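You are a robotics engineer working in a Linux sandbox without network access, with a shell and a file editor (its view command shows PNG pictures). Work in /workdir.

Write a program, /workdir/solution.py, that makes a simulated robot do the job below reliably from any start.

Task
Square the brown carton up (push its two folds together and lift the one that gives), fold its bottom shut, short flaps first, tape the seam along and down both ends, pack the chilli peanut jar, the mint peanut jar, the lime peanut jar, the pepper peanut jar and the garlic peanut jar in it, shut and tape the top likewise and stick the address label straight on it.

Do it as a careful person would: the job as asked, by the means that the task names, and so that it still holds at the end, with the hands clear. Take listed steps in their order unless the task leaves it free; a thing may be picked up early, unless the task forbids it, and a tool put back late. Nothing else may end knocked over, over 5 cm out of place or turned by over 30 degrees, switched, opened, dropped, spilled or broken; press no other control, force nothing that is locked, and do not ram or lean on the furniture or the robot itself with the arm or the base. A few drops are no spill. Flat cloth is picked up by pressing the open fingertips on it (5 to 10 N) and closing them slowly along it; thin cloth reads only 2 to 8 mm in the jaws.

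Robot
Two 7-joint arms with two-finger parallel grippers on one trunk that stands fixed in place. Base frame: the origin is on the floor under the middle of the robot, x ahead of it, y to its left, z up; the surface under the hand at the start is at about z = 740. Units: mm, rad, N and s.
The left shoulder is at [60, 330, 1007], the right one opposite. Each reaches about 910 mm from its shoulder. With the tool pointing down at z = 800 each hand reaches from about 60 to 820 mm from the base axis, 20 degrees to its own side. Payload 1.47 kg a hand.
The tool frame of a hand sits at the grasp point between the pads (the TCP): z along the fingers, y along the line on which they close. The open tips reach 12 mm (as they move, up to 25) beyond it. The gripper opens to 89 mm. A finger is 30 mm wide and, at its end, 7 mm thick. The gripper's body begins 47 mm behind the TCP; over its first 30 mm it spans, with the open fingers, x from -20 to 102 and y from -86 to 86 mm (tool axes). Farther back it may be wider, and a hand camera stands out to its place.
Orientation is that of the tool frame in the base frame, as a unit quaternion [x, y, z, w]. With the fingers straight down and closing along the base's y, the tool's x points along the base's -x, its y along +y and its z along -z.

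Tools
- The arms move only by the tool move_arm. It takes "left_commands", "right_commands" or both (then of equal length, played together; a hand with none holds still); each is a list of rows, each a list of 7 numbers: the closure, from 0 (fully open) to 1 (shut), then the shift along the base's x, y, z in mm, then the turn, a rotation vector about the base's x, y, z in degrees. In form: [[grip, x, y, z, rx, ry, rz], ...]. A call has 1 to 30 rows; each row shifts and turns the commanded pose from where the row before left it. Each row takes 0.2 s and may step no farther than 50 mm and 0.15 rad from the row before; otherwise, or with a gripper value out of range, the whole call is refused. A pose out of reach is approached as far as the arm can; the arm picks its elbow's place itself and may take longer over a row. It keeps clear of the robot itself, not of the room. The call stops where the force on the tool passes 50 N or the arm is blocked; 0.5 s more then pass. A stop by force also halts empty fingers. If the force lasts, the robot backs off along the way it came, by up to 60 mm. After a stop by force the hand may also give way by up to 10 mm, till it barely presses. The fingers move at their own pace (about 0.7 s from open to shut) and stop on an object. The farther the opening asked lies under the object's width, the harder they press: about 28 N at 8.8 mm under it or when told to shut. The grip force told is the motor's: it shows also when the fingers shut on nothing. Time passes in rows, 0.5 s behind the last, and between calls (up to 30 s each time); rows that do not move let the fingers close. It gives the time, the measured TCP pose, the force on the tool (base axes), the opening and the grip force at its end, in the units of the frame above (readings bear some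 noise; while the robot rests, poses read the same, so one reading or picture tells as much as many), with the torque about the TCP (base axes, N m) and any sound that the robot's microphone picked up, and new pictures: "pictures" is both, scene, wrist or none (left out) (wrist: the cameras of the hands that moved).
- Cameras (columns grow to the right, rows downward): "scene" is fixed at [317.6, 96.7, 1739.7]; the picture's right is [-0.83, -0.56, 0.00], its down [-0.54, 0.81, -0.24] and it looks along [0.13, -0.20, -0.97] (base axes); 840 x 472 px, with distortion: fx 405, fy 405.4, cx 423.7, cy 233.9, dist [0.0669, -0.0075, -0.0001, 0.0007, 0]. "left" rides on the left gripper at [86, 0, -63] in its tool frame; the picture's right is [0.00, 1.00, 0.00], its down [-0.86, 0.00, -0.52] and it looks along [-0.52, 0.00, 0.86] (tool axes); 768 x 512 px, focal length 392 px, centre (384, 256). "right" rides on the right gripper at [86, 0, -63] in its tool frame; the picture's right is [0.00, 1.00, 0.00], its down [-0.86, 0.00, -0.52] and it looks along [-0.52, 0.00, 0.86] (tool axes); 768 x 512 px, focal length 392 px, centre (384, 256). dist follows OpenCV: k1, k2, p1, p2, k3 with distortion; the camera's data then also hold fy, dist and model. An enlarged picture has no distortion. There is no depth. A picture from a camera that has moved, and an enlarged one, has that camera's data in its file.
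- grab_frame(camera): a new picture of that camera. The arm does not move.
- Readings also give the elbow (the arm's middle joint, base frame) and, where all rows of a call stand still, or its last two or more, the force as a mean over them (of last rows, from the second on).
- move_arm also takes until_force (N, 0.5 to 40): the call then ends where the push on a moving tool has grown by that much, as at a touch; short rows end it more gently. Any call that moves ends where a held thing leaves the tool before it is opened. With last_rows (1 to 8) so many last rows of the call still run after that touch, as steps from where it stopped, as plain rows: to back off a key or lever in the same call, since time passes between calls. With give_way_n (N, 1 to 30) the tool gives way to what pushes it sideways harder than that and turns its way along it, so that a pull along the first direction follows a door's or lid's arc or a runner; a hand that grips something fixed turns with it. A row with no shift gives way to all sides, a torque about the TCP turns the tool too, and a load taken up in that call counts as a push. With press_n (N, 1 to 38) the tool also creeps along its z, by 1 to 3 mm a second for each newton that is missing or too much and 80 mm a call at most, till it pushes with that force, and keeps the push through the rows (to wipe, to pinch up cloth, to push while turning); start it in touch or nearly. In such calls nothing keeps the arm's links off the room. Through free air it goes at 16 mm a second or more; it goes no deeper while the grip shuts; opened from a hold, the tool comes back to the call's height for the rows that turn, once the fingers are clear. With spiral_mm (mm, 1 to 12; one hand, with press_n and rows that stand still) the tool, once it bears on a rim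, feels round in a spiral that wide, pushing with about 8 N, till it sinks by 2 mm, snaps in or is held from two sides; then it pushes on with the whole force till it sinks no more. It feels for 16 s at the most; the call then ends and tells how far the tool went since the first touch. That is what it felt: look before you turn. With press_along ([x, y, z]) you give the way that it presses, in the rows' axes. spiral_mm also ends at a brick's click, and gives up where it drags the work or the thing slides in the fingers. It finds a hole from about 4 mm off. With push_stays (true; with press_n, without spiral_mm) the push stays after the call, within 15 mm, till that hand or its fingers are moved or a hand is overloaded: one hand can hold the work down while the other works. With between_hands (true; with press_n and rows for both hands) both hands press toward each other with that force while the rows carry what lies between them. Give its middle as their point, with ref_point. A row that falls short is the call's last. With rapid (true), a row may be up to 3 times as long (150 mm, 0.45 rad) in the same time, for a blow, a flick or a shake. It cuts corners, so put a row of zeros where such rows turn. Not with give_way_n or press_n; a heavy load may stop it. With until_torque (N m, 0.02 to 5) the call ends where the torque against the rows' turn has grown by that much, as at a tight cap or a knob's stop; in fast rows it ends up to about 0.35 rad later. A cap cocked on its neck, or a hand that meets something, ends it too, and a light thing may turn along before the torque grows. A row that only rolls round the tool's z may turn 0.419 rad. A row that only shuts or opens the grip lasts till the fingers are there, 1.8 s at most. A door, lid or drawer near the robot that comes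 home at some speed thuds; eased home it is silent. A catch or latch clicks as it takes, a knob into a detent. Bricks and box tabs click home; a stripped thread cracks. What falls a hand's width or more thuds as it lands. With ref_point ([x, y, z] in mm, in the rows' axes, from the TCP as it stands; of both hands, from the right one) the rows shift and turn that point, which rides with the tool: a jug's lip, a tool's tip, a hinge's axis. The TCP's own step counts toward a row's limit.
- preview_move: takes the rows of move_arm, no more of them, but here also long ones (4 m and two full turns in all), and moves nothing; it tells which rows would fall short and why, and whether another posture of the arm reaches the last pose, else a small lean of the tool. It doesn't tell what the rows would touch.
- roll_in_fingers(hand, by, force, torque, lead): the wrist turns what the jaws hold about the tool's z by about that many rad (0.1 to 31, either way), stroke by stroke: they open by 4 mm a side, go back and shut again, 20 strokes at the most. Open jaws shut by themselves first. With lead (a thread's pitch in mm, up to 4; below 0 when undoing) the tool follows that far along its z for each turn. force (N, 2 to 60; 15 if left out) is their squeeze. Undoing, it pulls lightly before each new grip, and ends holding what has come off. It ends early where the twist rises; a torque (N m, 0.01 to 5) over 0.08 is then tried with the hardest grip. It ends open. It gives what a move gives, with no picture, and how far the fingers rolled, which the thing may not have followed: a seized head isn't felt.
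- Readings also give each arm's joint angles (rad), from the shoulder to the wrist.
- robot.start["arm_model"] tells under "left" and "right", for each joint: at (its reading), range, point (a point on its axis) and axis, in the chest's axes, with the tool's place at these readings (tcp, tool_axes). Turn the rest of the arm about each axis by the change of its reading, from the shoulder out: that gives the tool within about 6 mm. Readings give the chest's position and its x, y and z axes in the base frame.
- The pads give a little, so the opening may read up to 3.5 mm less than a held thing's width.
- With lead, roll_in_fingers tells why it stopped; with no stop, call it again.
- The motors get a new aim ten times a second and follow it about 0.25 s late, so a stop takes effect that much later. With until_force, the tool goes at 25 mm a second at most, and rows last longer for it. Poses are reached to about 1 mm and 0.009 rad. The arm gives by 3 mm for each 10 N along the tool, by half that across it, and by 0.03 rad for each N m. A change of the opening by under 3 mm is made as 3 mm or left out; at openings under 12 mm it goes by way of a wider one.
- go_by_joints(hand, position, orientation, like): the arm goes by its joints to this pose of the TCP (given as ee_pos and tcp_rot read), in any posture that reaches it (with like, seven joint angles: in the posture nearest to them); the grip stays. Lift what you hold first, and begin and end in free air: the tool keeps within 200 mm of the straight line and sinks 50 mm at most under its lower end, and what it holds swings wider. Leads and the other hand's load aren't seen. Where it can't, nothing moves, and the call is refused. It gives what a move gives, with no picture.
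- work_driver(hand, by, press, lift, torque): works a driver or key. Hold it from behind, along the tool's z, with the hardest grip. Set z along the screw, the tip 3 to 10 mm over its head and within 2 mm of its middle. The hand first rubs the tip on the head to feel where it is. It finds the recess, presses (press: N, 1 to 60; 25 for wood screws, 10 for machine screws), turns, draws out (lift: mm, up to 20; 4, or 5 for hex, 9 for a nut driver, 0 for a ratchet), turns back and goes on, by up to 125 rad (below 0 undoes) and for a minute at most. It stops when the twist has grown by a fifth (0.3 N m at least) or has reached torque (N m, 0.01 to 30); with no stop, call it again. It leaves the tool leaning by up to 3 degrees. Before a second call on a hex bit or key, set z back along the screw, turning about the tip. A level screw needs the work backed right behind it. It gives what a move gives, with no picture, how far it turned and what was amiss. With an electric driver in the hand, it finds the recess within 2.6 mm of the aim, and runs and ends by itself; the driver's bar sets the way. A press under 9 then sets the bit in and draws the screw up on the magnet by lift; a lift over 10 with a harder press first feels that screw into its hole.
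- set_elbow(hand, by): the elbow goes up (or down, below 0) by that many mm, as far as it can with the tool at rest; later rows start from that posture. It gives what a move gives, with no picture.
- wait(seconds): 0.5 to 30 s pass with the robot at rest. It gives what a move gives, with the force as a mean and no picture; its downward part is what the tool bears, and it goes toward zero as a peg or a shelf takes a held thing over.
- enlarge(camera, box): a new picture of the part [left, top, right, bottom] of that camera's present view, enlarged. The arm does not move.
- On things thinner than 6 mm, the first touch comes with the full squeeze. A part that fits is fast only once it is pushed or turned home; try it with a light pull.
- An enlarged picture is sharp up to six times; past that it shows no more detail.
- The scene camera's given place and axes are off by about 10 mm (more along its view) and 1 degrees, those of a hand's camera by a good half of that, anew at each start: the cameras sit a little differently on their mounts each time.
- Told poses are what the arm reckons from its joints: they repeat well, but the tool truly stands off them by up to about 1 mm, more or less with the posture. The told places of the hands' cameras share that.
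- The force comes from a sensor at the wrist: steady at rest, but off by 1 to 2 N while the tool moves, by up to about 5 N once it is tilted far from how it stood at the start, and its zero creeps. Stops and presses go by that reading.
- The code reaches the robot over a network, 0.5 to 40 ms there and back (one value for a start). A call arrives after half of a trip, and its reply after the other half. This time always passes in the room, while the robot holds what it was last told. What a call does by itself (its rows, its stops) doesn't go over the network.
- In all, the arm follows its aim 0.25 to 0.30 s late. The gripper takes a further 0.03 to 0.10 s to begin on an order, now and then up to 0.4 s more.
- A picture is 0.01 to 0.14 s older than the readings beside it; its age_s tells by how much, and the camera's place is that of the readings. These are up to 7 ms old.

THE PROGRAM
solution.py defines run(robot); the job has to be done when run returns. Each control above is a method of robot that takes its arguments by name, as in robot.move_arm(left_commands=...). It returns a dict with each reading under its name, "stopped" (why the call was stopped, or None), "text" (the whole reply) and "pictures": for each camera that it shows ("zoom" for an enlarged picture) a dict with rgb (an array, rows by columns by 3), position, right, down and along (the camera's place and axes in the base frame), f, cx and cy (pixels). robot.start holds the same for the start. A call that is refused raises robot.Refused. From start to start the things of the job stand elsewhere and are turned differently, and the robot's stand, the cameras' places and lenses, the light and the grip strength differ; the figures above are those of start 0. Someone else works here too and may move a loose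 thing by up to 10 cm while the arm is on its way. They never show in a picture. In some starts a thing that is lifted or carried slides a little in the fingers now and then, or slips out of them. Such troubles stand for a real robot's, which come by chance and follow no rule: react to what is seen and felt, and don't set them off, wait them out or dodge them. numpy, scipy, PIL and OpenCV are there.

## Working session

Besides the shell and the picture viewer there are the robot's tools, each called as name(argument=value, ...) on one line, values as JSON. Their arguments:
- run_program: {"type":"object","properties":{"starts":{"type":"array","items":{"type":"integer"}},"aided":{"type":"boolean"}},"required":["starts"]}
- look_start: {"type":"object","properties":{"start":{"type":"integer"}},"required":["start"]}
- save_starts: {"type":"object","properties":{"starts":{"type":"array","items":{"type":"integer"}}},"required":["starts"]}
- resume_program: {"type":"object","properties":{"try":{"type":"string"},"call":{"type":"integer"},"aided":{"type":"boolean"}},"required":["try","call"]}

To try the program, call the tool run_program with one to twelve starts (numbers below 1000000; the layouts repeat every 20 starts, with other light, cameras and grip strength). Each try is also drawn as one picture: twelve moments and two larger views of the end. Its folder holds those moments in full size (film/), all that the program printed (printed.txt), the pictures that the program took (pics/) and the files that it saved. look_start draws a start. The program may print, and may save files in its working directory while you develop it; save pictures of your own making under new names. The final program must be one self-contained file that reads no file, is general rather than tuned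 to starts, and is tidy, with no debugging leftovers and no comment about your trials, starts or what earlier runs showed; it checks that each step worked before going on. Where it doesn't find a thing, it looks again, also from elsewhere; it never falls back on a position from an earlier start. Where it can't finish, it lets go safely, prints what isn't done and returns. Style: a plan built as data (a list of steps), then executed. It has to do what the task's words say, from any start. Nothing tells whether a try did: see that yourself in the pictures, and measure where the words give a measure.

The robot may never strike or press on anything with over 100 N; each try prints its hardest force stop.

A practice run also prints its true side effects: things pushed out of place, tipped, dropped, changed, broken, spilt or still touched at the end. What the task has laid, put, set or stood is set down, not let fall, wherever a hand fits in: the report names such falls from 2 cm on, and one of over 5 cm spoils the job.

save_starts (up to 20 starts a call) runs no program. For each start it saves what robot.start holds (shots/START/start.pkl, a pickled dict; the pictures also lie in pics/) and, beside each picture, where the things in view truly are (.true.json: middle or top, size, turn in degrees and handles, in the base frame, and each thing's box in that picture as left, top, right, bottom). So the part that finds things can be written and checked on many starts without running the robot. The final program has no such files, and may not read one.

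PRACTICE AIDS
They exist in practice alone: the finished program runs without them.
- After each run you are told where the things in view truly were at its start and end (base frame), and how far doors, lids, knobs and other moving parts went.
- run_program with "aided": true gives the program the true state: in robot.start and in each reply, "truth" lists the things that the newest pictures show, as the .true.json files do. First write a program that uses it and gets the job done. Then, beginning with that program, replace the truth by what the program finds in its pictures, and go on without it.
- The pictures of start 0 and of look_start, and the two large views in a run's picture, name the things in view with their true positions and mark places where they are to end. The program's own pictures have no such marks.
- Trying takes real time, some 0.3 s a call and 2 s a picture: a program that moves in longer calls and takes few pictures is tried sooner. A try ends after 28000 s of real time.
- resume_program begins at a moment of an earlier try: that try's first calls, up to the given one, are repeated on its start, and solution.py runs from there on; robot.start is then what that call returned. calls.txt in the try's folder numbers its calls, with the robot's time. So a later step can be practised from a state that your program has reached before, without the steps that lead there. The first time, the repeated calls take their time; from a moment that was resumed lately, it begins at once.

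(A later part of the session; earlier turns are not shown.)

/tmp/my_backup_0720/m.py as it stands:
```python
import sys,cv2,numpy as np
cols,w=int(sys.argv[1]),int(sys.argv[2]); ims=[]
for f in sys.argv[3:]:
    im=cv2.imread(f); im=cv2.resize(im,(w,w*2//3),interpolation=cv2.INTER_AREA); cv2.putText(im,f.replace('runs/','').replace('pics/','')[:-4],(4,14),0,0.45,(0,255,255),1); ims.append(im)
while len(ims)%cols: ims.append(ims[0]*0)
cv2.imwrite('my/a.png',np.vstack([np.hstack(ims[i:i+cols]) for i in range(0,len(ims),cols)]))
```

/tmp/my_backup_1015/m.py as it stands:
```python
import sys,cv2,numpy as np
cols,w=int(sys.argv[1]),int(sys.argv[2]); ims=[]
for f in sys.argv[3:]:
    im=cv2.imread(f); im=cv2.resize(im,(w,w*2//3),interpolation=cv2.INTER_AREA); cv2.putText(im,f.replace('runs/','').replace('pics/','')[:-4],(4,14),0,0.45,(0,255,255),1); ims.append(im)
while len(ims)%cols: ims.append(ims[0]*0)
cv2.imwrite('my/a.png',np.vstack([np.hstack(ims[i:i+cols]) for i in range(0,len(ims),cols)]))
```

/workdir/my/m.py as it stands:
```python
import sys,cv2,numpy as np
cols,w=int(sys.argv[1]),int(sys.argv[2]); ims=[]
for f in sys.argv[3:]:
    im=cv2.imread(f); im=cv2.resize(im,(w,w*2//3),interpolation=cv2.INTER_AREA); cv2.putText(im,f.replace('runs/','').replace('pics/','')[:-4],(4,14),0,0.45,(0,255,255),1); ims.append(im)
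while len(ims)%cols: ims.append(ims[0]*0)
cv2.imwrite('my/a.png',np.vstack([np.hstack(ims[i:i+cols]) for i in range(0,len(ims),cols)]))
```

run_program(starts=[140,141,142,143,144,145,146,147,148,149])

```text
start 140: the program ran to its end; ended at 829 s after 445 calls; force stops 0; side effects: none; picture: runs/131_start140/film.png
truly, at the start (base frame, mm): brown carton middle [465.0, -140.0, 742.0], turned -89.0 degrees; chilli peanut jar middle [385.0, 168.0, 788.0], turned -102.0 degrees; brown carton inside top [421.0, -140.0, 838.0], turned -89.0 degrees; mint peanut jar middle [426.0, 73.0, 788.0], turned -93.0 degrees; lime peanut jar middle [477.0, 163.0, 788.0], turned -84.0 degrees; pepper peanut jar middle [518.0, 69.0, 788.0], turned -102.0 degrees; garlic peanut jar middle [568.0, 158.0, 788.0], turned -93.0 degrees; address label middle [688.0, 84.0, 815.0], turned -83.0 degrees; brown carton left bottom flap middle [370.0, -121.0, 749.0], turned to 0.0 degrees (shut 90.0, open 0.0); brown carton front bottom flap middle [366.0, -141.0, 742.0], turned to 0.0 degrees (shut 90.0, open 0.0); brown carton left wall middle [465.0, -120.0, 749.0], turned to 2.0 degrees (shut 90.0, open 0.0); brown carton left top flap middle [560.0, -118.0, 749.0], turned to 0.0 degrees (shut 90.0, open 0.0); brown carton back bottom flap middle [369.0, -331.0, 752.0], turned to 0.0 degrees (shut 90.0, open 0.0); brown carton front top flap middle [564.0, -139.0, 742.0], turned to 0.0 degrees (shut 90.0, open 0.0); jar board middle [474.0, 117.0, 745.0], turned -93.0 degrees; brown carton back wall middle [468.0, -330.0, 752.0], turned to 178.0 degrees (shut 90.0, open 0.0)
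truly, at the end (base frame, mm): brown carton middle [443.0, -224.0, 792.0], turned 136.0 degrees; address label middle [476.0, -183.0, 845.0], turned -134.0 degrees; brown carton front top flap middle [476.0, -189.0, 843.0], turned to 90.1 degrees (shut 90.0, open 0.0); brown carton left top flap middle [556.0, -201.0, 839.0], turned to 89.9 degrees (shut 90.0, open 0.0); brown carton back top flap middle [539.0, -115.0, 843.0], turned to 90.1 degrees (shut 90.0, open 0.0); brown carton right top flap middle [459.0, -103.0, 839.0], turned to 89.9 degrees (shut 90.0, open 0.0); brown carton right wall middle [423.0, -71.0, 792.0], turned to 88.0 degrees (shut 90.0, open 0.0); brown carton left wall middle [592.0, -233.0, 792.0], turned to 88.0 degrees (shut 90.0, open 0.0); brown carton back wall middle [572.0, -80.0, 792.0], turned to 92.0 degrees (shut 90.0, open 0.0); jar board middle [474.0, 117.0, 745.0], turned -93.0 degrees; label feeder middle [714.0, 87.0, 777.0], turned -83.0 degrees; leaflet middle [836.0, -247.0, 873.0], turned -99.0 degrees; red tape gun middle [483.0, -517.0, 769.0], turned -12.0 degrees
truly, parts that move: brown carton left bottom flap turns from 90 (shut) to 0 (open) degrees: 0 at the start, -0.1 to 90 on the way, 89.8 at the end; brown carton front bottom flap turns from 90 (shut) to 0 (open) degrees: 0 at the start, -4.2 to 90.3 on the way, 90 at the end; brown carton left wall turns from 90 (shut) to 0 (open) degrees: 2 at the start, 2 to 128.2 on the way, 88 at the end; brown carton left top flap turns from 90 (shut) to 0 (open) degrees: 0 at the start, -0.2 to 91.7 on the way, 89.9 at the end; brown carton back bottom flap turns from 90 (shut) to 0 (open) degrees: 0 at the start, -3.7 to 90.3 on the way, 90 at the end; brown carton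 front top flap turns from 90 (shut) to 0 (open) degrees: 0 at the start, -0.4 to 90.3 on the way, 90.1 at the end; brown carton back wall turns from 90 (shut) to 0 (open) degrees: 178 at the start, 51.8 to 178 on the way, 92 at the end; brown carton back top flap turns from 90 (shut) to 0 (open) degrees: 0 at the start, 0 to 90.3 on the way, 90.1 at the end
The carton is packed, taped and labelled.

start 141: the program ran to its end; ended at 834 s after 444 calls; force stops 0; side effects: none; picture: runs/131_start141/film.png
truly, at the start (base frame, mm): brown carton middle [506.0, -117.0, 742.0], turned -86.0 degrees; chilli peanut jar middle [387.0, 189.0, 788.0], turned -108.0 degrees; brown carton inside top [462.0, -120.0, 838.0], turned -86.0 degrees; mint peanut jar middle [418.0, 91.0, 788.0], turned -99.0 degrees; lime peanut jar middle [478.0, 175.0, 788.0], turned -90.0 degrees; pepper peanut jar middle [509.0, 77.0, 788.0], turned -108.0 degrees; garlic peanut jar middle [569.0, 160.0, 788.0], turned -99.0 degrees; address label middle [690.0, 70.0, 815.0], turned -91.0 degrees; brown carton left bottom flap middle [410.0, -103.0, 749.0], turned to 0.0 degrees (shut 90.0, open 0.0); brown carton front bottom flap middle [408.0, -123.0, 742.0], turned to 0.0 degrees (shut 90.0, open 0.0); jar board middle [471.0, 129.0, 745.0], turned -99.0 degrees; brown carton left wall middle [505.0, -97.0, 749.0], turned to 2.0 degrees (shut 90.0, open 0.0); brown carton back bottom flap middle [420.0, -313.0, 752.0], turned to 0.0 degrees (shut 90.0, open 0.0); brown carton back wall middle [518.0, -306.0, 752.0], turned to 178.0 degrees (shut 90.0, open 0.0); brown carton left top flap middle [600.0, -91.0, 749.0], turned to 0.0 degrees (shut 90.0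, open 0.0); brown carton front top flap middle [605.0, -110.0, 742.0], turned to 0.0 degrees (shut 90.0, open 0.0)
truly, at the end (base frame, mm): brown carton middle [449.0, -221.0, 792.0], turned 137.0 degrees; address label middle [483.0, -180.0, 845.0], turned -133.0 degrees; brown carton front top flap middle [482.0, -186.0, 843.0], turned to 90.1 degrees (shut 90.0, open 0.0); brown carton left top flap middle [562.0, -196.0, 839.0], turned to 89.9 degrees (shut 90.0, open 0.0); brown carton back top flap middle [543.0, -110.0, 843.0], turned to 90.1 degrees (shut 90.0, open 0.0); brown carton right top flap middle [463.0, -100.0, 839.0], turned to 89.9 degrees (shut 90.0, open 0.0); brown carton right wall middle [427.0, -69.0, 792.0], turned to 88.1 degrees (shut 90.0, open 0.0); brown carton left wall middle [598.0, -228.0, 792.0], turned to 88.1 degrees (shut 90.0, open 0.0); brown carton back wall middle [576.0, -75.0, 792.0], turned to 91.9 degrees (shut 90.0, open 0.0); jar board middle [471.0, 129.0, 745.0], turned -99.0 degrees; label feeder middle [716.0, 70.0, 777.0], turned -91.0 degrees; leaflet middle [873.0, -243.0, 873.0], turned -95.0 degrees; red tape gun middle [480.0, -541.0, 769.0], turned -7.0 degrees
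truly, parts that move: brown carton left bottom flap turns from 90 (shut) to 0 (open) degrees: 0 at the start, 0 to 90 on the way, 89.8 at the end; brown carton front bottom flap turns from 90 (shut) to 0 (open) degrees: 0 at the start, -5.7 to 90.3 on the way, 90 at the end; brown carton left wall turns from 90 (shut) to 0 (open) degrees: 2 at the start, 2 to 128.1 on the way, 88.1 at the end; brown carton back bottom flap turns from 90 (shut) to 0 (open) degrees: 0 at the start, -5.1 to 90.3 on the way, 90 at the end; brown carton back wall turns from 90 (shut) to 0 (open) degrees: 178 at the start, 51.9 to 178 on the way, 91.9 at the end; brown carton left top flap turns from 90 (shut) to 0 (open) degrees: 0 at the start, -0.4 to 90.8 on the way, 89.9 at the end; brown carton front top flap turns from 90 (shut) to 0 (open) degrees: 0 at the start, -0.3 to 90.3 on the way, 90.1 at the end; brown carton back top flap turns from 90 (shut) to 0 (open) degrees: 0 at the start, 0 to 90.3 on the way, 90.1 at the end
The carton is packed, taped and labelled.

start 142: the program ran to its end; ended at 838 s after 446 calls; force stops 0; side effects: none; picture: runs/131_start142/film.png
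truly, at the start (base frame, mm): brown carton middle [467.0, -127.0, 742.0], turned -84.0 degrees; chilli peanut jar middle [382.0, 171.0, 788.0], turned -105.0 degrees; brown carton inside top [422.0, -132.0, 838.0], turned -84.0 degrees; mint peanut jar middle [418.0, 74.0, 788.0], turned -96.0 degrees; lime peanut jar middle [473.0, 161.0, 788.0], turned -87.0 degrees; pepper peanut jar middle [509.0, 65.0, 788.0], turned -105.0 degrees; garlic peanut jar middle [565.0, 151.0, 788.0], turned -96.0 degrees; address label middle [697.0, 82.0, 815.0], turned -84.0 degrees; brown carton left bottom flap middle [370.0, -118.0, 749.0], turned to 0.0 degrees (shut 90.0, open 0.0); brown carton front bottom flap middle [368.0, -138.0, 742.0], turned to 0.0 degrees (shut 90.0, open 0.0); brown carton left wall middle [464.0, -107.0, 749.0], turned to 2.0 degrees (shut 90.0, open 0.0); jar board middle [468.0, 115.0, 745.0], turned -96.0 degrees; brown carton left top flap middle [559.0, -97.0, 749.0], turned to 0.0 degrees (shut 90.0, open 0.0); brown carton front top flap middle [565.0, -117.0, 742.0], turned to 0.0 degrees (shut 90.0, open 0.0); brown carton back bottom flap middle [389.0, -327.0, 752.0], turned to 0.0 degrees (shut 90.0, open 0.0); brown carton back wall middle [487.0, -316.0, 752.0], turned to 178.0 degrees (shut 90.0, open 0.0)
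truly, at the end (base frame, mm): brown carton middle [447.0, -221.0, 792.0], turned 137.0 degrees; address label middle [480.0, -179.0, 845.0], turned -133.0 degrees; brown carton front top flap middle [480.0, -186.0, 843.0], turned to 90.2 degrees (shut 90.0, open 0.0); brown carton left top flap middle [560.0, -196.0, 839.0], turned to 89.9 degrees (shut 90.0, open 0.0); brown carton back top flap middle [541.0, -110.0, 843.0], turned to 90.2 degrees (shut 90.0, open 0.0); brown carton right top flap middle [461.0, -100.0, 839.0], turned to 89.9 degrees (shut 90.0, open 0.0); brown carton right wall middle [425.0, -69.0, 792.0], turned to 88.1 degrees (shut 90.0, open 0.0); brown carton left wall middle [596.0, -227.0, 792.0], turned to 88.1 degrees (shut 90.0, open 0.0); brown carton back wall middle [574.0, -75.0, 792.0], turned to 91.9 degrees (shut 90.0, open 0.0); jar board middle [468.0, 115.0, 745.0], turned -96.0 degrees; label feeder middle [723.0, 85.0, 777.0], turned -84.0 degrees; leaflet middle [840.0, -219.0, 873.0], turned -90.0 degrees; red tape gun middle [500.0, -505.0, 769.0], turned 14.0 degrees
truly, parts that move: brown carton left bottom flap turns from 90 (shut) to 0 (open) degrees: 0 at the start, 0 to 90 on the way, 89.8 at the end; brown carton front bottom flap turns from 90 (shut) to 0 (open) degrees: 0 at the start, -6.9 to 90.3 on the way, 90 at the end; brown carton left wall turns from 90 (shut) to 0 (open) degrees: 2 at the start, 2 to 128.5 on the way, 88.1 at the end; brown carton left top flap turns from 90 (shut) to 0 (open) degrees: 0 at the start, -0.3 to 91.9 on the way, 89.9 at the end; brown carton front top flap turns from 90 (shut) to 0 (open) degrees: 0 at the start, -0.8 to 90.3 on the way, 90.2 at the end; brown carton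 back bottom flap turns from 90 (shut) to 0 (open) degrees: 0 at the start, -6.4 to 90.3 on the way, 90 at the end; brown carton back wall turns from 90 (shut) to 0 (open) degrees: 178 at the start, 51.5 to 178 on the way, 91.9 at the end; brown carton back top flap turns from 90 (shut) to 0 (open) degrees: 0 at the start, 0 to 90.3 on the way, 90.2 at the end
The carton is packed, taped and labelled.

start 143: the program ran to its end; ended at 843 s after 461 calls; force stops 0; side effects: none; picture: runs/131_start143/film.png
truly, at the start (base frame, mm): brown carton middle [448.0, -146.0, 742.0], turned -100.0 degrees; chilli peanut jar middle [373.0, 166.0, 788.0], turned -99.0 degrees; brown carton inside top [404.0, -138.0, 838.0], turned -100.0 degrees; mint peanut jar middle [419.0, 74.0, 788.0], turned -90.0 degrees; lime peanut jar middle [465.0, 166.0, 788.0], turned -81.0 degrees; pepper peanut jar middle [511.0, 74.0, 788.0], turned -99.0 degrees; garlic peanut jar middle [557.0, 166.0, 788.0], turned -90.0 degrees; address label middle [683.0, 87.0, 815.0], turned -87.0 degrees; brown carton left bottom flap middle [358.0, -110.0, 749.0], turned to 0.0 degrees (shut 90.0, open 0.0); jar board middle [465.0, 120.0, 745.0], turned -90.0 degrees; brown carton front bottom flap middle [351.0, -129.0, 742.0], turned to 0.0 degrees (shut 90.0, open 0.0); brown carton left wall middle [452.0, -127.0, 749.0], turned to 2.0 degrees (shut 90.0, open 0.0); brown carton back bottom flap middle [317.0, -315.0, 752.0], turned to 0.0 degrees (shut 90.0, open 0.0); brown carton left top flap middle [545.0, -144.0, 749.0], turned to 0.0 degrees (shut 90.0, open 0.0); brown carton back wall middle [414.0, -333.0, 752.0], turned to 178.0 degrees (shut 90.0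, open 0.0); brown carton front top flap middle [545.0, -164.0, 742.0], turned to 0.0 degrees (shut 90.0, open 0.0)
truly, at the end (base frame, mm): brown carton middle [448.0, -220.0, 792.0], turned 137.0 degrees; address label middle [480.0, -177.0, 845.0], turned -132.0 degrees; brown carton front top flap middle [481.0, -184.0, 843.0], turned to 90.1 degrees (shut 90.0, open 0.0); brown carton left top flap middle [561.0, -194.0, 839.0], turned to 89.9 degrees (shut 90.0, open 0.0); brown carton back top flap middle [542.0, -109.0, 843.0], turned to 90.1 degrees (shut 90.0, open 0.0); brown carton right top flap middle [462.0, -99.0, 839.0], turned to 89.9 degrees (shut 90.0, open 0.0); brown carton right wall middle [426.0, -67.0, 792.0], turned to 88.0 degrees (shut 90.0, open 0.0); brown carton left wall middle [598.0, -226.0, 792.0], turned to 88.0 degrees (shut 90.0, open 0.0); brown carton back wall middle [575.0, -73.0, 792.0], turned to 92.0 degrees (shut 90.0, open 0.0); jar board middle [465.0, 120.0, 745.0], turned -90.0 degrees; label feeder middle [709.0, 89.0, 777.0], turned -87.0 degrees; leaflet middle [833.0, -225.0, 873.0], turned -88.0 degrees; red tape gun middle [495.0, -544.0, 769.0], turned -15.0 degrees
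truly, parts that move: brown carton left bottom flap turns from 90 (shut) to 0 (open) degrees: 0 at the start, -0.3 to 90 on the way, 89.8 at the end; brown carton front bottom flap turns from 90 (shut) to 0 (open) degrees: 0 at the start, -6.8 to 90.3 on the way, 90 at the end; brown carton left wall turns from 90 (shut) to 0 (open) degrees: 2 at the start, 2 to 128.6 on the way, 88 at the end; brown carton back bottom flap turns from 90 (shut) to 0 (open) degrees: 0 at the start, -6.3 to 90.3 on the way, 90 at the end; brown carton left top flap turns from 90 (shut) to 0 (open) degrees: 0 at the start, -0.5 to 91.6 on the way, 89.9 at the end; brown carton back wall turns from 90 (shut) to 0 (open) degrees: 178 at the start, 51.4 to 178 on the way, 92 at the end; brown carton front top flap turns from 90 (shut) to 0 (open) degrees: 0 at the start, 0 to 90.3 on the way, 90.1 at the end; brown carton back top flap turns from 90 (shut) to 0 (open) degrees: 0 at the start, 0 to 90.3 on the way, 90.1 at the end
The carton is packed, taped and labelled.

start 144: the program ran to its end; ended at 293 s after 141 calls; force stops 0; side effects: none; picture: runs/131_start144/film.png
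truly, at the start (base frame, mm): brown carton middle [490.0, -135.0, 742.0], turned -79.0 degrees; chilli peanut jar middle [372.0, 177.0, 788.0], turned -105.0 degrees; brown carton inside top [446.0, -143.0, 838.0], turned -79.0 degrees; mint peanut jar middle [409.0, 81.0, 788.0], turned -96.0 degrees; lime peanut jar middle [464.0, 168.0, 788.0], turned -87.0 degrees; pepper peanut jar middle [501.0, 72.0, 788.0], turned -105.0 degrees; garlic peanut jar middle [556.0, 159.0, 788.0], turned -96.0 degrees; address label middle [681.0, 124.0, 815.0], turned -91.0 degrees; brown carton left bottom flap middle [393.0, -133.0, 749.0], turned to 0.0 degrees (shut 90.0, open 0.0); brown carton front bottom flap middle [393.0, -154.0, 742.0], turned to 0.0 degrees (shut 90.0, open 0.0); brown carton left wall middle [486.0, -115.0, 749.0], turned to 2.0 degrees (shut 90.0, open 0.0); brown carton back bottom flap middle [428.0, -340.0, 752.0], turned to 0.0 degrees (shut 90.0, open 0.0); brown carton back wall middle [525.0, -322.0, 752.0], turned to 178.0 degrees (shut 90.0, open 0.0); brown carton left top flap middle [579.0, -98.0, 749.0], turned to 0.0 degrees (shut 90.0, open 0.0); brown carton front top flap middle [587.0, -117.0, 742.0], turned to 0.0 degrees (shut 90.0, open 0.0); jar board middle [459.0, 122.0, 745.0], turned -96.0 degrees
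truly, at the end (base frame, mm): brown carton middle [583.0, -84.0, 886.0], turned 135.0 degrees; chilli peanut jar middle [372.0, 177.0, 788.0], turned -105.0 degrees; brown carton inside top [514.0, -152.0, 931.0], turned 135.0 degrees; mint peanut jar middle [409.0, 81.0, 788.0], turned -96.0 degrees; lime peanut jar middle [464.0, 168.0, 788.0], turned -87.0 degrees; pepper peanut jar middle [501.0, 72.0, 788.0], turned -105.0 degrees; garlic peanut jar middle [556.0, 159.0, 788.0], turned -96.0 degrees; address label middle [681.0, 124.0, 815.0], turned -91.0 degrees; brown carton right bottom flap middle [463.0, -102.0, 933.0], turned to 90.0 degrees (shut 90.0, open 0.0); brown carton front bottom flap middle [549.0, -118.0, 937.0], turned to 90.2 degrees (shut 90.0, open 0.0); brown carton right wall middle [430.0, -66.0, 886.0], turned to 88.0 degrees (shut 90.0, open 0.0); red tape gun middle [492.0, -514.0, 769.0], turned -23.0 degrees; brown carton back bottom flap middle [475.0, -181.0, 937.0], turned to 90.2 degrees (shut 90.0, open 0.0); brown carton back wall middle [440.0, -215.0, 886.0], turned to 92.0 degrees (shut 90.0, open 0.0); brown carton left bottom flap middle [561.0, -198.0, 933.0], turned to 90.0 degrees (shut 90.0, open 0.0); brown carton left wall middle [594.0, -233.0, 886.0], turned to 88.0 degrees (shut 90.0, open 0.0)
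truly, parts that move: brown carton left bottom flap turns from 90 (shut) to 0 (open) degrees: 0 at the start, 0 to 90 on the way, 90 at the end; brown carton front bottom flap turns from 90 (shut) to 0 (open) degrees: 0 at the start, -4.4 to 90.3 on the way, 90.2 at the end; brown carton left wall turns from 90 (shut) to 0 (open) degrees: 2 at the start, 2 to 128.4 on the way, 88 at the end; brown carton back bottom flap turns from 90 (shut) to 0 (open) degrees: 0 at the start, -3.9 to 90.3 on the way, 90.2 at the end; brown carton back wall turns from 90 (shut) to 0 (open) degrees: 178 at the start, 51.6 to 178 on the way, 92 at the end; brown carton left top flap turns from 90 (shut) to 0 (open) degrees: 0 at the start, 0 to 0.1 on the way, 0.1 at the end; brown carton front top flap turns from 90 (shut) to 0 (open) degrees: 0 at the start, 0 to 0.7 on the way, 0.7 at the end; brown carton back top flap turns from 90 (shut) to 0 (open) degrees: 0 at the start, 0 to 2.6 on the way, 1.5 at the end
Stopped: a pose is out of reach.
Not done: tape its bottom; put the tape gun back; check the tape on its bottom; turn it over; draw it near the jars; make room for packing; pack the chilli peanut jar; pack the mint peanut jar; pack the lime peanut jar; pack the pepper peanut jar; pack the garlic peanut jar; square the carton for shutting its top; fold its top shut; take the tape gun; tape its top; put the tape gun back; check the tape on its top; peel the address label off its feeder; stick it on the carton; rub it down.

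start 145: the program ran to its end; ended at 461 s after 247 calls; force stops 0; side effects: mint peanuts on the floor; picture: runs/131_start145/film.png
truly, at the start (base frame, mm): brown carton middle [506.0, -149.0, 742.0], turned -85.0 degrees; chilli peanut jar middle [363.0, 168.0, 788.0], turned -98.0 degrees; brown carton inside top [462.0, -153.0, 838.0], turned -85.0 degrees; mint peanut jar middle [411.0, 77.0, 788.0], turned -89.0 degrees; lime peanut jar middle [455.0, 170.0, 788.0], turned -80.0 degrees; pepper peanut jar middle [503.0, 80.0, 788.0], turned -98.0 degrees; garlic peanut jar middle [547.0, 173.0, 788.0], turned -89.0 degrees; address label middle [696.0, 89.0, 815.0], turned -98.0 degrees; brown carton left bottom flap middle [410.0, -137.0, 749.0], turned to 0.0 degrees (shut 90.0, open 0.0); brown carton left wall middle [504.0, -129.0, 749.0], turned to 2.0 degrees (shut 90.0, open 0.0); brown carton front bottom flap middle [408.0, -158.0, 742.0], turned to 0.0 degrees (shut 90.0, open 0.0); brown carton left top flap middle [599.0, -122.0, 749.0], turned to 0.0 degrees (shut 90.0, open 0.0); jar board middle [456.0, 124.0, 745.0], turned -89.0 degrees; brown carton front top flap middle [605.0, -141.0, 742.0], turned to 0.0 degrees (shut 90.0, open 0.0); brown carton back bottom flap middle [423.0, -347.0, 752.0], turned to 0.0 degrees (shut 90.0, open 0.0); brown carton back wall middle [522.0, -339.0, 752.0], turned to 178.0 degrees (shut 90.0, open 0.0)
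truly, at the end (base frame, mm): brown carton middle [344.0, -173.0, 792.0], turned 108.0 degrees; chilli peanut jar middle [459.0, -210.0, 785.0], turned 117.0 degrees; brown carton inside top [436.0, -144.0, 748.0], turned 108.0 degrees; lime peanut jar middle [455.0, 170.0, 788.0], turned -80.0 degrees; pepper peanut jar middle [503.0, 80.0, 788.0], turned -98.0 degrees; garlic peanut jar middle [547.0, 173.0, 788.0], turned -89.0 degrees; address label middle [696.0, 89.0, 815.0], turned -98.0 degrees; brown carton back top flap middle [525.0, -108.0, 891.0], turned to 1.4 degrees (shut 90.0, open 0.0); brown carton right top flap middle [399.0, -30.0, 887.0], turned to 1.4 degrees (shut 90.0, open 0.0); brown carton left top flap middle [471.0, -252.0, 887.0], turned to 0.2 degrees (shut 90.0, open 0.0); brown carton front top flap middle [345.0, -173.0, 891.0], turned to 1.0 degrees (shut 90.0, open 0.0)
truly, parts that move: brown carton left bottom flap turns from 90 (shut) to 0 (open) degrees: 0 at the start, -0.3 to 90 on the way, 89.8 at the end; brown carton left wall turns from 90 (shut) to 0 (open) degrees: 2 at the start, 2 to 127.7 on the way, 88 at the end; brown carton front bottom flap turns from 90 (shut) to 0 (open) degrees: 0 at the start, -6.1 to 90.3 on the way, 90.1 at the end; brown carton left top flap turns from 90 (shut) to 0 (open) degrees: 0 at the start, -0.1 to 0.2 on the way, 0.2 at the end; brown carton front top flap turns from 90 (shut) to 0 (open) degrees: 0 at the start, 0 to 1 on the way, 1 at the end; brown carton back bottom flap turns from 90 (shut) to 0 (open) degrees: 0 at the start, -5.7 to 90.3 on the way, 90.1 at the end; brown carton back wall turns from 90 (shut) to 0 (open) degrees: 178 at the start, 52.3 to 178 on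 the way, 92 at the end; brown carton back top flap turns from 90 (shut) to 0 (open) degrees: 0 at the start, 0 to 2.1 on the way, 1.4 at the end
Stopped: the mint jar is not to be seen.
Not done: pack the mint peanut jar; pack the lime peanut jar; pack the pepper peanut jar; pack the garlic peanut jar; square the carton for shutting its top; fold its top shut; take the tape gun; tape its top; put the tape gun back; check the tape on its top; peel the address label off its feeder; stick it on the carton; rub it down.

start 146: the program ran to its end; ended at 820 s after 444 calls; force stops 0; side effects: none; picture: runs/131_start146/film.png
truly, at the start (base frame, mm): brown carton middle [448.0, -125.0, 742.0], turned -79.0 degrees; chilli peanut jar middle [353.0, 171.0, 788.0], turned -101.0 degrees; brown carton inside top [404.0, -134.0, 838.0], turned -79.0 degrees; mint peanut jar middle [395.0, 77.0, 788.0], turned -92.0 degrees; lime peanut jar middle [445.0, 168.0, 788.0], turned -83.0 degrees; pepper peanut jar middle [487.0, 74.0, 788.0], turned -101.0 degrees; garlic peanut jar middle [537.0, 164.0, 788.0], turned -92.0 degrees; address label middle [691.0, 97.0, 815.0], turned -87.0 degrees; brown carton left wall middle [444.0, -106.0, 749.0], turned to 2.0 degrees (shut 90.0, open 0.0); brown carton left bottom flap middle [351.0, -123.0, 749.0], turned to 0.0 degrees (shut 90.0, open 0.0); brown carton front bottom flap middle [351.0, -144.0, 742.0], turned to 0.0 degrees (shut 90.0, open 0.0); brown carton left top flap middle [538.0, -88.0, 749.0], turned to 0.0 degrees (shut 90.0, open 0.0); brown carton front top flap middle [545.0, -107.0, 742.0], turned to 0.0 degrees (shut 90.0, open 0.0); brown carton back wall middle [483.0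, -312.0, 752.0], turned to 178.0 degrees (shut 90.0, open 0.0); brown carton back bottom flap middle [386.0, -330.0, 752.0], turned to 0.0 degrees (shut 90.0, open 0.0); brown carton back top flap middle [581.0, -293.0, 752.0], turned to 0.0 degrees (shut 90.0, open 0.0)
truly, at the end (base frame, mm): brown carton middle [448.0, -221.0, 792.0], turned 137.0 degrees; address label middle [481.0, -180.0, 845.0], turned -133.0 degrees; brown carton front top flap middle [480.0, -186.0, 843.0], turned to 90.1 degrees (shut 90.0, open 0.0); brown carton left top flap middle [560.0, -195.0, 839.0], turned to 89.9 degrees (shut 90.0, open 0.0); brown carton back top flap middle [541.0, -110.0, 843.0], turned to 90.1 degrees (shut 90.0, open 0.0); brown carton right top flap middle [461.0, -100.0, 839.0], turned to 89.9 degrees (shut 90.0, open 0.0); brown carton right wall middle [425.0, -69.0, 792.0], turned to 88.1 degrees (shut 90.0, open 0.0); brown carton left wall middle [597.0, -227.0, 792.0], turned to 88.1 degrees (shut 90.0, open 0.0); brown carton back wall middle [574.0, -74.0, 792.0], turned to 91.9 degrees (shut 90.0, open 0.0); jar board middle [443.0, 122.0, 745.0], turned -92.0 degrees; label feeder middle [717.0, 99.0, 777.0], turned -87.0 degrees; leaflet middle [841.0, -190.0, 873.0], turned -90.0 degrees; red tape gun middle [469.0, -528.0, 769.0], turned 14.0 degrees
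truly, parts that move: brown carton left wall turns from 90 (shut) to 0 (open) degrees: 2 at the start, 2 to 128.2 on the way, 88.1 at the end; brown carton left bottom flap turns from 90 (shut) to 0 (open) degrees: 0 at the start, -0.4 to 90 on the way, 89.8 at the end; brown carton front bottom flap turns from 90 (shut) to 0 (open) degrees: 0 at the start, -12 to 90.3 on the way, 90 at the end; brown carton left top flap turns from 90 (shut) to 0 (open) degrees: 0 at the start, -0.3 to 90.9 on the way, 89.9 at the end; brown carton front top flap turns from 90 (shut) to 0 (open) degrees: 0 at the start, -1.2 to 90.3 on the way, 90.1 at the end; brown carton back wall turns from 90 (shut) to 0 (open) degrees: 178 at the start, 51.8 to 178 on the way, 91.9 at the end; brown carton back bottom flap turns from 90 (shut) to 0 (open) degrees: 0 at the start, -11.8 to 90.3 on the way, 90 at the end; brown carton back top flap turns from 90 (shut) to 0 (open) degrees: 0 at the start, 0 to 90.3 on the way, 90.1 at the end
The carton is packed, taped and labelled.

start 147: the program ran to its end; ended at 810 s after 441 calls; force stops 0; side effects: none; picture: runs/131_start147/film.png
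truly, at the start (base frame, mm): brown carton middle [500.0, -157.0, 742.0], turned -89.0 degrees; chilli peanut jar middle [369.0, 176.0, 788.0], turned -106.0 degrees; brown carton inside top [455.0, -158.0, 838.0], turned -89.0 degrees; mint peanut jar middle [404.0, 79.0, 788.0], turned -97.0 degrees; lime peanut jar middle [461.0, 165.0, 788.0], turned -88.0 degrees; pepper peanut jar middle [496.0, 68.0, 788.0], turned -106.0 degrees; garlic peanut jar middle [552.0, 154.0, 788.0], turned -97.0 degrees; address label middle [683.0, 85.0, 815.0], turned -84.0 degrees; brown carton left bottom flap middle [404.0, -139.0, 749.0], turned to 0.0 degrees (shut 90.0, open 0.0); brown carton front bottom flap middle [401.0, -159.0, 742.0], turned to 0.0 degrees (shut 90.0, open 0.0); brown carton left wall middle [499.0, -137.0, 749.0], turned to 2.0 degrees (shut 90.0, open 0.0); brown carton back bottom flap middle [404.0, -349.0, 752.0], turned to 0.0 degrees (shut 90.0, open 0.0); jar board middle [455.0, 119.0, 745.0], turned -97.0 degrees; brown carton back wall middle [503.0, -347.0, 752.0], turned to 178.0 degrees (shut 90.0, open 0.0); brown carton left top flap middle [594.0, -136.0, 749.0], turned to 0.0 degrees (shut 90.0, open 0.0); brown carton front top flap middle [598.0, -156.0, 742.0], turned to 0.0 degrees (shut 90.0, open 0.0)
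truly, at the end (base frame, mm): brown carton middle [447.0, -222.0, 792.0], turned 137.0 degrees; address label middle [479.0, -179.0, 845.0], turned -134.0 degrees; brown carton front top flap middle [480.0, -187.0, 843.0], turned to 90.2 degrees (shut 90.0, open 0.0); brown carton left top flap middle [560.0, -197.0, 839.0], turned to 89.9 degrees (shut 90.0, open 0.0); brown carton back top flap middle [542.0, -112.0, 843.0], turned to 90.2 degrees (shut 90.0, open 0.0); brown carton right top flap middle [462.0, -102.0, 839.0], turned to 89.9 degrees (shut 90.0, open 0.0); brown carton right wall middle [426.0, -70.0, 792.0], turned to 88.1 degrees (shut 90.0, open 0.0); brown carton left wall middle [597.0, -229.0, 792.0], turned to 88.1 degrees (shut 90.0, open 0.0); brown carton back wall middle [575.0, -77.0, 792.0], turned to 91.9 degrees (shut 90.0, open 0.0); jar board middle [455.0, 119.0, 745.0], turned -97.0 degrees; label feeder middle [709.0, 88.0, 777.0], turned -84.0 degrees; leaflet middle [854.0, -238.0, 873.0], turned -85.0 degrees; red tape gun middle [504.0, -532.0, 769.0], turned -14.0 degrees
truly, parts that move: brown carton left bottom flap turns from 90 (shut) to 0 (open) degrees: 0 at the start, -0.1 to 90 on the way, 89.8 at the end; brown carton front bottom flap turns from 90 (shut) to 0 (open) degrees: 0 at the start, -6 to 90.3 on the way, 90 at the end; brown carton left wall turns from 90 (shut) to 0 (open) degrees: 2 at the start, 2 to 128.4 on the way, 88.1 at the end; brown carton back bottom flap turns from 90 (shut) to 0 (open) degrees: 0 at the start, -5.5 to 90.3 on the way, 90 at the end; brown carton back wall turns from 90 (shut) to 0 (open) degrees: 178 at the start, 51.6 to 178 on the way, 91.9 at the end; brown carton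 left top flap turns from 90 (shut) to 0 (open) degrees: 0 at the start, -0.1 to 91.1 on the way, 89.9 at the end; brown carton front top flap turns from 90 (shut) to 0 (open) degrees: 0 at the start, -0.8 to 90.3 on the way, 90.2 at the end; brown carton back top flap turns from 90 (shut) to 0 (open) degrees: 0 at the start, 0 to 90.3 on the way, 90.2 at the end
The carton is packed, taped and labelled.

start 148: the program ran to its end; ended at 823 s after 441 calls; force stops 0; side effects: none; picture: runs/131_start148/film.png
truly, at the start (base frame, mm): brown carton middle [444.0, -131.0, 742.0], turned -84.0 degrees; chilli peanut jar middle [347.0, 170.0, 788.0], turned -102.0 degrees; brown carton inside top [399.0, -135.0, 838.0], turned -84.0 degrees; mint peanut jar middle [389.0, 76.0, 788.0], turned -93.0 degrees; lime peanut jar middle [439.0, 166.0, 788.0], turned -84.0 degrees; pepper peanut jar middle [481.0, 72.0, 788.0], turned -102.0 degrees; garlic peanut jar middle [531.0, 162.0, 788.0], turned -93.0 degrees; address label middle [673.0, 81.0, 815.0], turned -96.0 degrees; brown carton left wall middle [442.0, -111.0, 749.0], turned to 2.0 degrees (shut 90.0, open 0.0); brown carton left bottom flap middle [347.0, -120.0, 749.0], turned to 0.0 degrees (shut 90.0, open 0.0); brown carton front bottom flap middle [345.0, -141.0, 742.0], turned to 0.0 degrees (shut 90.0, open 0.0); brown carton left top flap middle [536.0, -102.0, 749.0], turned to 0.0 degrees (shut 90.0, open 0.0); brown carton front top flap middle [542.0, -122.0, 742.0], turned to 0.0 degrees (shut 90.0, open 0.0); brown carton back wall middle [462.0, -320.0, 752.0], turned to 178.0 degrees (shut 90.0, open 0.0); brown carton back bottom flap middle [364.0,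 -330.0, 752.0], turned to 0.0 degrees (shut 90.0, open 0.0); brown carton right wall middle [464.0, -340.0, 745.0], turned to 2.0 degrees (shut 90.0, open 0.0)
truly, at the end (base frame, mm): brown carton middle [445.0, -219.0, 792.0], turned 136.0 degrees; address label middle [479.0, -181.0, 845.0], turned -135.0 degrees; brown carton front top flap middle [479.0, -185.0, 843.0], turned to 90.1 degrees (shut 90.0, open 0.0); brown carton left top flap middle [559.0, -197.0, 839.0], turned to 89.9 degrees (shut 90.0, open 0.0); brown carton back top flap middle [542.0, -111.0, 843.0], turned to 90.1 degrees (shut 90.0, open 0.0); brown carton right top flap middle [462.0, -99.0, 839.0], turned to 89.9 degrees (shut 90.0, open 0.0); brown carton right wall middle [427.0, -66.0, 792.0], turned to 88.0 degrees (shut 90.0, open 0.0); brown carton left wall middle [594.0, -229.0, 792.0], turned to 88.0 degrees (shut 90.0, open 0.0); brown carton back wall middle [576.0, -76.0, 792.0], turned to 92.0 degrees (shut 90.0, open 0.0); jar board middle [437.0, 120.0, 745.0], turned -93.0 degrees; label feeder middle [699.0, 78.0, 777.0], turned -96.0 degrees; red tape gun middle [498.0, -511.0, 769.0], turned 7.0 degrees; leaflet middle [870.0, -247.0, 873.0], turned -91.0 degrees
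truly, parts that move: brown carton left wall turns from 90 (shut) to 0 (open) degrees: 2 at the start, 2 to 128.1 on the way, 88 at the end; brown carton left bottom flap turns from 90 (shut) to 0 (open) degrees: 0 at the start, -0.1 to 90 on the way, 89.8 at the end; brown carton front bottom flap turns from 90 (shut) to 0 (open) degrees: 0 at the start, -6.2 to 90.3 on the way, 90 at the end; brown carton left top flap turns from 90 (shut) to 0 (open) degrees: 0 at the start, -0.6 to 91.5 on the way, 89.9 at the end; brown carton front top flap turns from 90 (shut) to 0 (open) degrees: 0 at the start, -1.1 to 90.3 on the way, 90.1 at the end; brown carton back wall turns from 90 (shut) to 0 (open) degrees: 178 at the start, 51.9 to 178 on the way, 92 at the end; brown carton back bottom flap turns from 90 (shut) to 0 (open) degrees: 0 at the start, -5.8 to 90.3 on the way, 90 at the end; brown carton right wall turns from 90 (shut) to 0 (open) degrees: 2 at the start, 2 to 94.4 on the way, 88 at the end
The carton is packed, taped and labelled.

start 149: the program ran to its end; ended at 825 s after 452 calls; force stops 0; side effects: none; picture: runs/131_start149/film.png
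truly, at the start (base frame, mm): brown carton middle [469.0, -143.0, 742.0], turned -87.0 degrees; chilli peanut jar middle [374.0, 162.0, 788.0], turned -97.0 degrees; brown carton inside top [424.0, -145.0, 838.0], turned -87.0 degrees; mint peanut jar middle [423.0, 71.0, 788.0], turned -88.0 degrees; lime peanut jar middle [466.0, 165.0, 788.0], turned -79.0 degrees; pepper peanut jar middle [515.0, 74.0, 788.0], turned -97.0 degrees; garlic peanut jar middle [558.0, 168.0, 788.0], turned -88.0 degrees; address label middle [682.0, 132.0, 815.0], turned -108.0 degrees; brown carton left wall middle [468.0, -123.0, 749.0], turned to 2.0 degrees (shut 90.0, open 0.0); brown carton left bottom flap middle [373.0, -128.0, 749.0], turned to 0.0 degrees (shut 90.0, open 0.0); brown carton front bottom flap middle [370.0, -148.0, 742.0], turned to 0.0 degrees (shut 90.0, open 0.0); brown carton left top flap middle [562.0, -118.0, 749.0], turned to 0.0 degrees (shut 90.0, open 0.0); brown carton front top flap middle [567.0, -137.0, 742.0], turned to 0.0 degrees (shut 90.0, open 0.0); brown carton back wall middle [479.0, -332.0, 752.0], turned to 178.0 degrees (shut 90.0, open 0.0); brown carton back bottom flap middle [380.0, -338.0, 752.0], turned to 0.0 degrees (shut 90.0, open 0.0); brown carton back top flap middle [578.0, -327.0, 752.0], turned to 0.0 degrees (shut 90.0, open 0.0)
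truly, at the end (base frame, mm): brown carton middle [448.0, -219.0, 792.0], turned 137.0 degrees; address label middle [483.0, -179.0, 845.0], turned -134.0 degrees; brown carton front top flap middle [481.0, -184.0, 843.0], turned to 90.2 degrees (shut 90.0, open 0.0); brown carton left top flap middle [561.0, -194.0, 839.0], turned to 89.9 degrees (shut 90.0, open 0.0); brown carton back top flap middle [544.0, -109.0, 843.0], turned to 90.2 degrees (shut 90.0, open 0.0); brown carton right top flap middle [464.0, -98.0, 839.0], turned to 89.9 degrees (shut 90.0, open 0.0); brown carton right wall middle [428.0, -66.0, 792.0], turned to 88.0 degrees (shut 90.0, open 0.0); brown carton left wall middle [598.0, -226.0, 792.0], turned to 88.0 degrees (shut 90.0, open 0.0); brown carton back wall middle [577.0, -74.0, 792.0], turned to 92.0 degrees (shut 90.0, open 0.0); jar board middle [467.0, 119.0, 745.0], turned -88.0 degrees; label feeder middle [706.0, 125.0, 777.0], turned -108.0 degrees; leaflet middle [838.0, -217.0, 873.0], turned -76.0 degrees; red tape gun middle [509.0, -557.0, 769.0], turned 9.0 degrees
truly, parts that move: brown carton left wall turns from 90 (shut) to 0 (open) degrees: 2 at the start, 2 to 128 on the way, 88 at the end; brown carton left bottom flap turns from 90 (shut) to 0 (open) degrees: 0 at the start, -0.3 to 90 on the way, 89.8 at the end; brown carton front bottom flap turns from 90 (shut) to 0 (open) degrees: 0 at the start, -5.6 to 90.3 on the way, 90 at the end; brown carton left top flap turns from 90 (shut) to 0 (open) degrees: 0 at the start, -0.3 to 90.9 on the way, 89.9 at the end; brown carton front top flap turns from 90 (shut) to 0 (open) degrees: 0 at the start, -0.1 to 90.3 on the way, 90.2 at the end; brown carton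 back wall turns from 90 (shut) to 0 (open) degrees: 178 at the start, 52 to 178 on the way, 92 at the end; brown carton back bottom flap turns from 90 (shut) to 0 (open) degrees: 0 at the start, -5.3 to 90.3 on the way, 90 at the end; brown carton back top flap turns from 90 (shut) to 0 (open) degrees: 0 at the start, 0 to 90.3 on the way, 90.2 at the end
The carton is packed, taped and labelled.
```

```bash
cd /workdir; cp solution.py my/solution_131.txt; tail -32 runs/131_start145/calls.txt | tr '\n' ';'; echo; ls runs/131_start145/pics | grep png | tail -12 | tr '\n' ' '; echo; tail -34 runs/131_start144/calls.txt | tr '\n' ';'; ls runs/131_start144/pics | grep png | tail -8 | tr '\n' ' '; python3 my/m.py 3 520 $(ls runs/131_start145/pics/*.png | tail -9)
```

```text
216 411.4 s move_arm;217 414.7 s move_arm;218 415.8 s wait;219 419.0 s move_arm;220 420.0 s move_arm;221 421.9 s move_arm;222 424.1 s move_arm;223 424.2 s grab_frame;224 427.4 s go_by_joints;225 429.7 s move_arm;226 430.7 s wait;227 430.8 s grab_frame;228 430.9 s grab_frame;229 435.6 s move_arm;230 436.6 s move_arm;231 437.7 s move_arm;232 439.7 s move_arm;233 441.2 s go_by_joints;234 441.2 s grab_frame;235 441.6 s grab_frame;236 443.1 s move_arm;237 443.1 s grab_frame;238 444.3 s move_arm;239 444.4 s grab_frame;240 445.6 s move_arm;241 445.6 s grab_frame;242 447.2 s move_arm;243 447.2 s grab_frame;244 448.2 s move_arm;245 449.2 s move_arm;246 454.9 s move_arm;247 461.1 s move_arm;
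245_left.png 252_left.png 253_right.png 262_left.png 266_left.png 267_left.png 273_left.png 274_right.png 276_left.png 279_left.png 281_left.png 283_left.png 
108 214.4 s grab_frame;109 219.7 s move_arm;110 220.7 s wait;111 222.3 s move_arm;112 224.0 s move_arm;113 225.6 s move_arm;114 229.1 s move_arm;115 230.2 s wait;116 231.3 s move_arm;117 233.1 s move_arm;118 235.0 s move_arm;119 237.6 s move_arm;120 238.6 s wait;121 240.4 s move_arm;122 241.5 s move_arm;123 243.9 s move_arm;124 247.2 s move_arm;125 248.2 s move_arm;126 250.9 s move_arm;127 252.1 s move_arm;128 252.8 s move_arm;129 254.6 s move_arm;130 261.3 s move_arm;131 267.8 s move_arm;132 269.7 s move_arm;133 273.2 s move_arm;134 274.4 s move_arm;135 276.3 s move_arm;136 276.4 s grab_frame;137 278.8 s move_arm;138 279.8 s move_arm;139 280.7 s move_arm;140 286.6 s move_arm;141 292.6 s move_arm;088_left.png 089_right.png 097_left.png 098_right.png 119_left.png 124_right.png 134_left.png 167_right.png 
```

View /workdir/my/a.png

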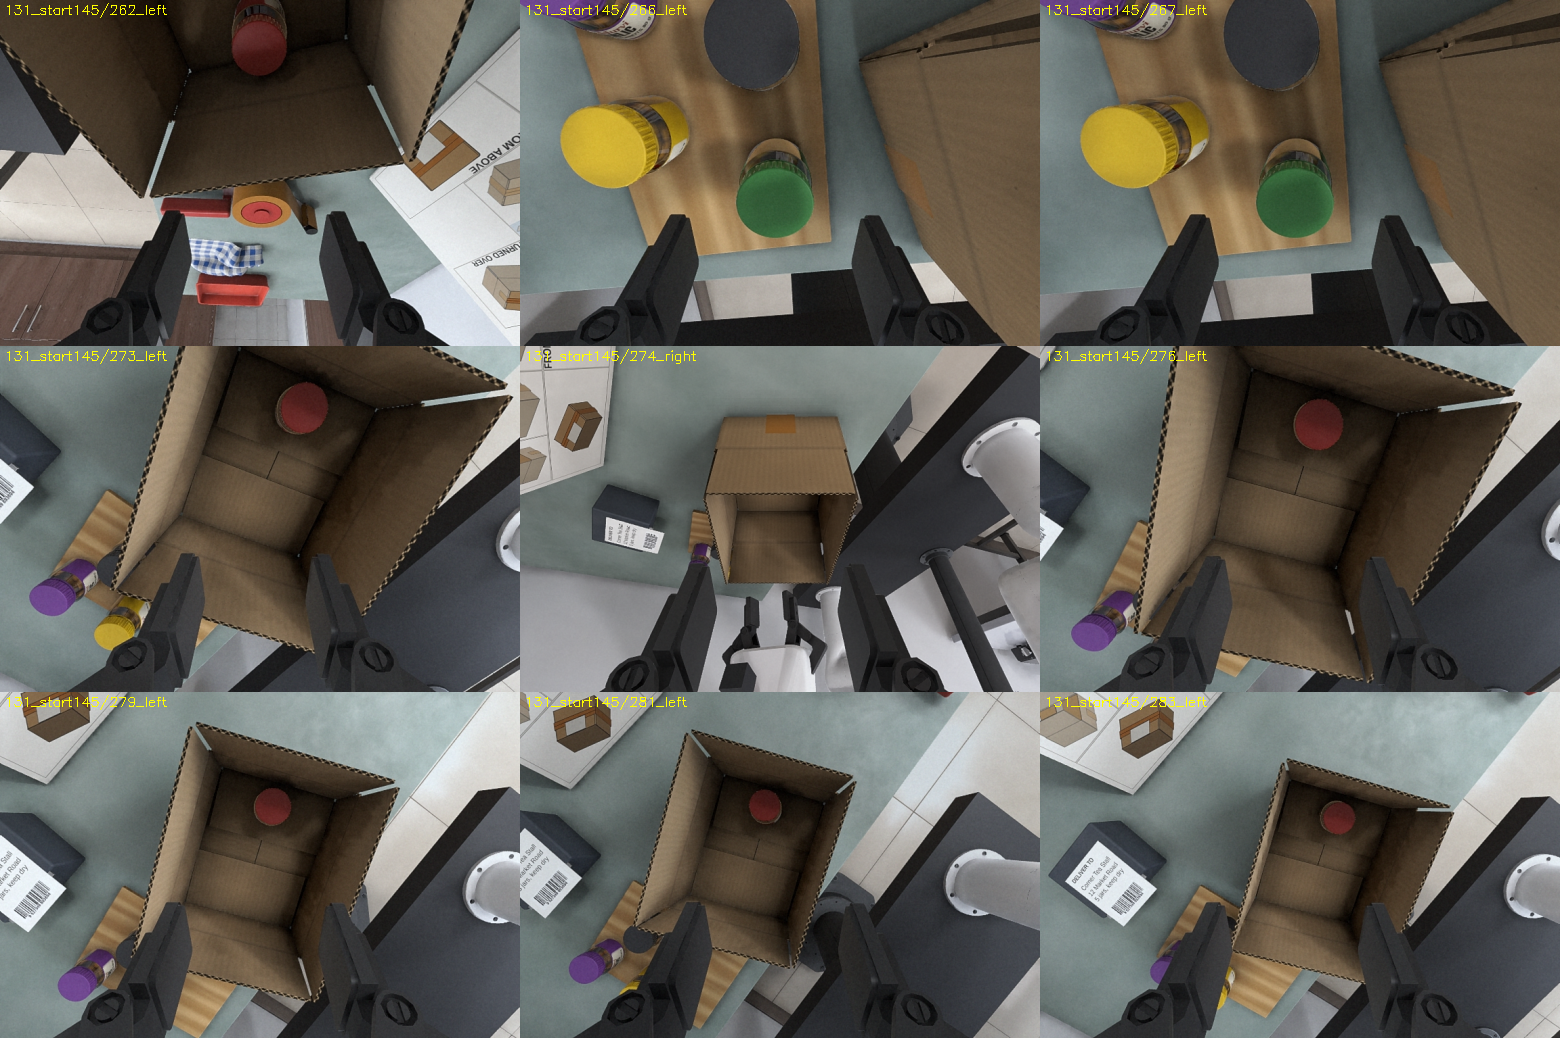

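```bash
cd /workdir; ls runs/131_start144/film; sed -n 95,108p runs/131_start144/calls.txt | tr '\n' ';'; echo; sed -n 106,135p runs/131_start147/calls.txt | tr '\n' ';'; python3 my/m.py 3 520 runs/131_start144/pics/{124_right,134_left,167_right}.png $(ls runs/131_start144/film/*.png | tail -6)
```

```text
00_0s.png
01_33s.png
02_52s.png
03_72s.png
04_90s.png
05_108s.png
06_128s.png
07_152s.png
08_180s.png
09_220s.png
10_261s.png
11_293s.png
95 184.3 s grab_frame;96 186.9 s go_by_joints;97 189.0 s move_arm;98 190.0 s wait;99 190.1 s grab_frame;100 194.2 s move_arm;101 195.4 s move_arm;102 196.5 s move_arm;103 198.9 s move_arm;104 205.4 s move_arm;105 209.8 s move_arm;106 213.3 s move_arm;107 214.3 s wait;108 214.4 s grab_frame;
106 205.4 s move_arm;107 209.0 s move_arm;108 210.0 s wait;109 210.0 s grab_frame;110 215.5 s move_arm;111 216.5 s wait;112 218.1 s move_arm;113 219.8 s move_arm;114 221.5 s move_arm;115 224.8 s move_arm;116 225.8 s wait;117 226.9 s move_arm;118 228.7 s move_arm;119 230.6 s move_arm;120 233.2 s move_arm;121 234.2 s wait;122 235.9 s move_arm;123 237.1 s move_arm;124 239.4 s move_arm;125 242.7 s move_arm;126 243.7 s move_arm;127 244.6 s move_arm;128 247.3 s move_arm;129 250.3 s move_arm;130 254.4 s move_arm;131 255.4 s wait;132 256.8 s move_arm;133 257.7 s move_arm;134 258.7 s move_arm;135 261.0 s move_arm;
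```

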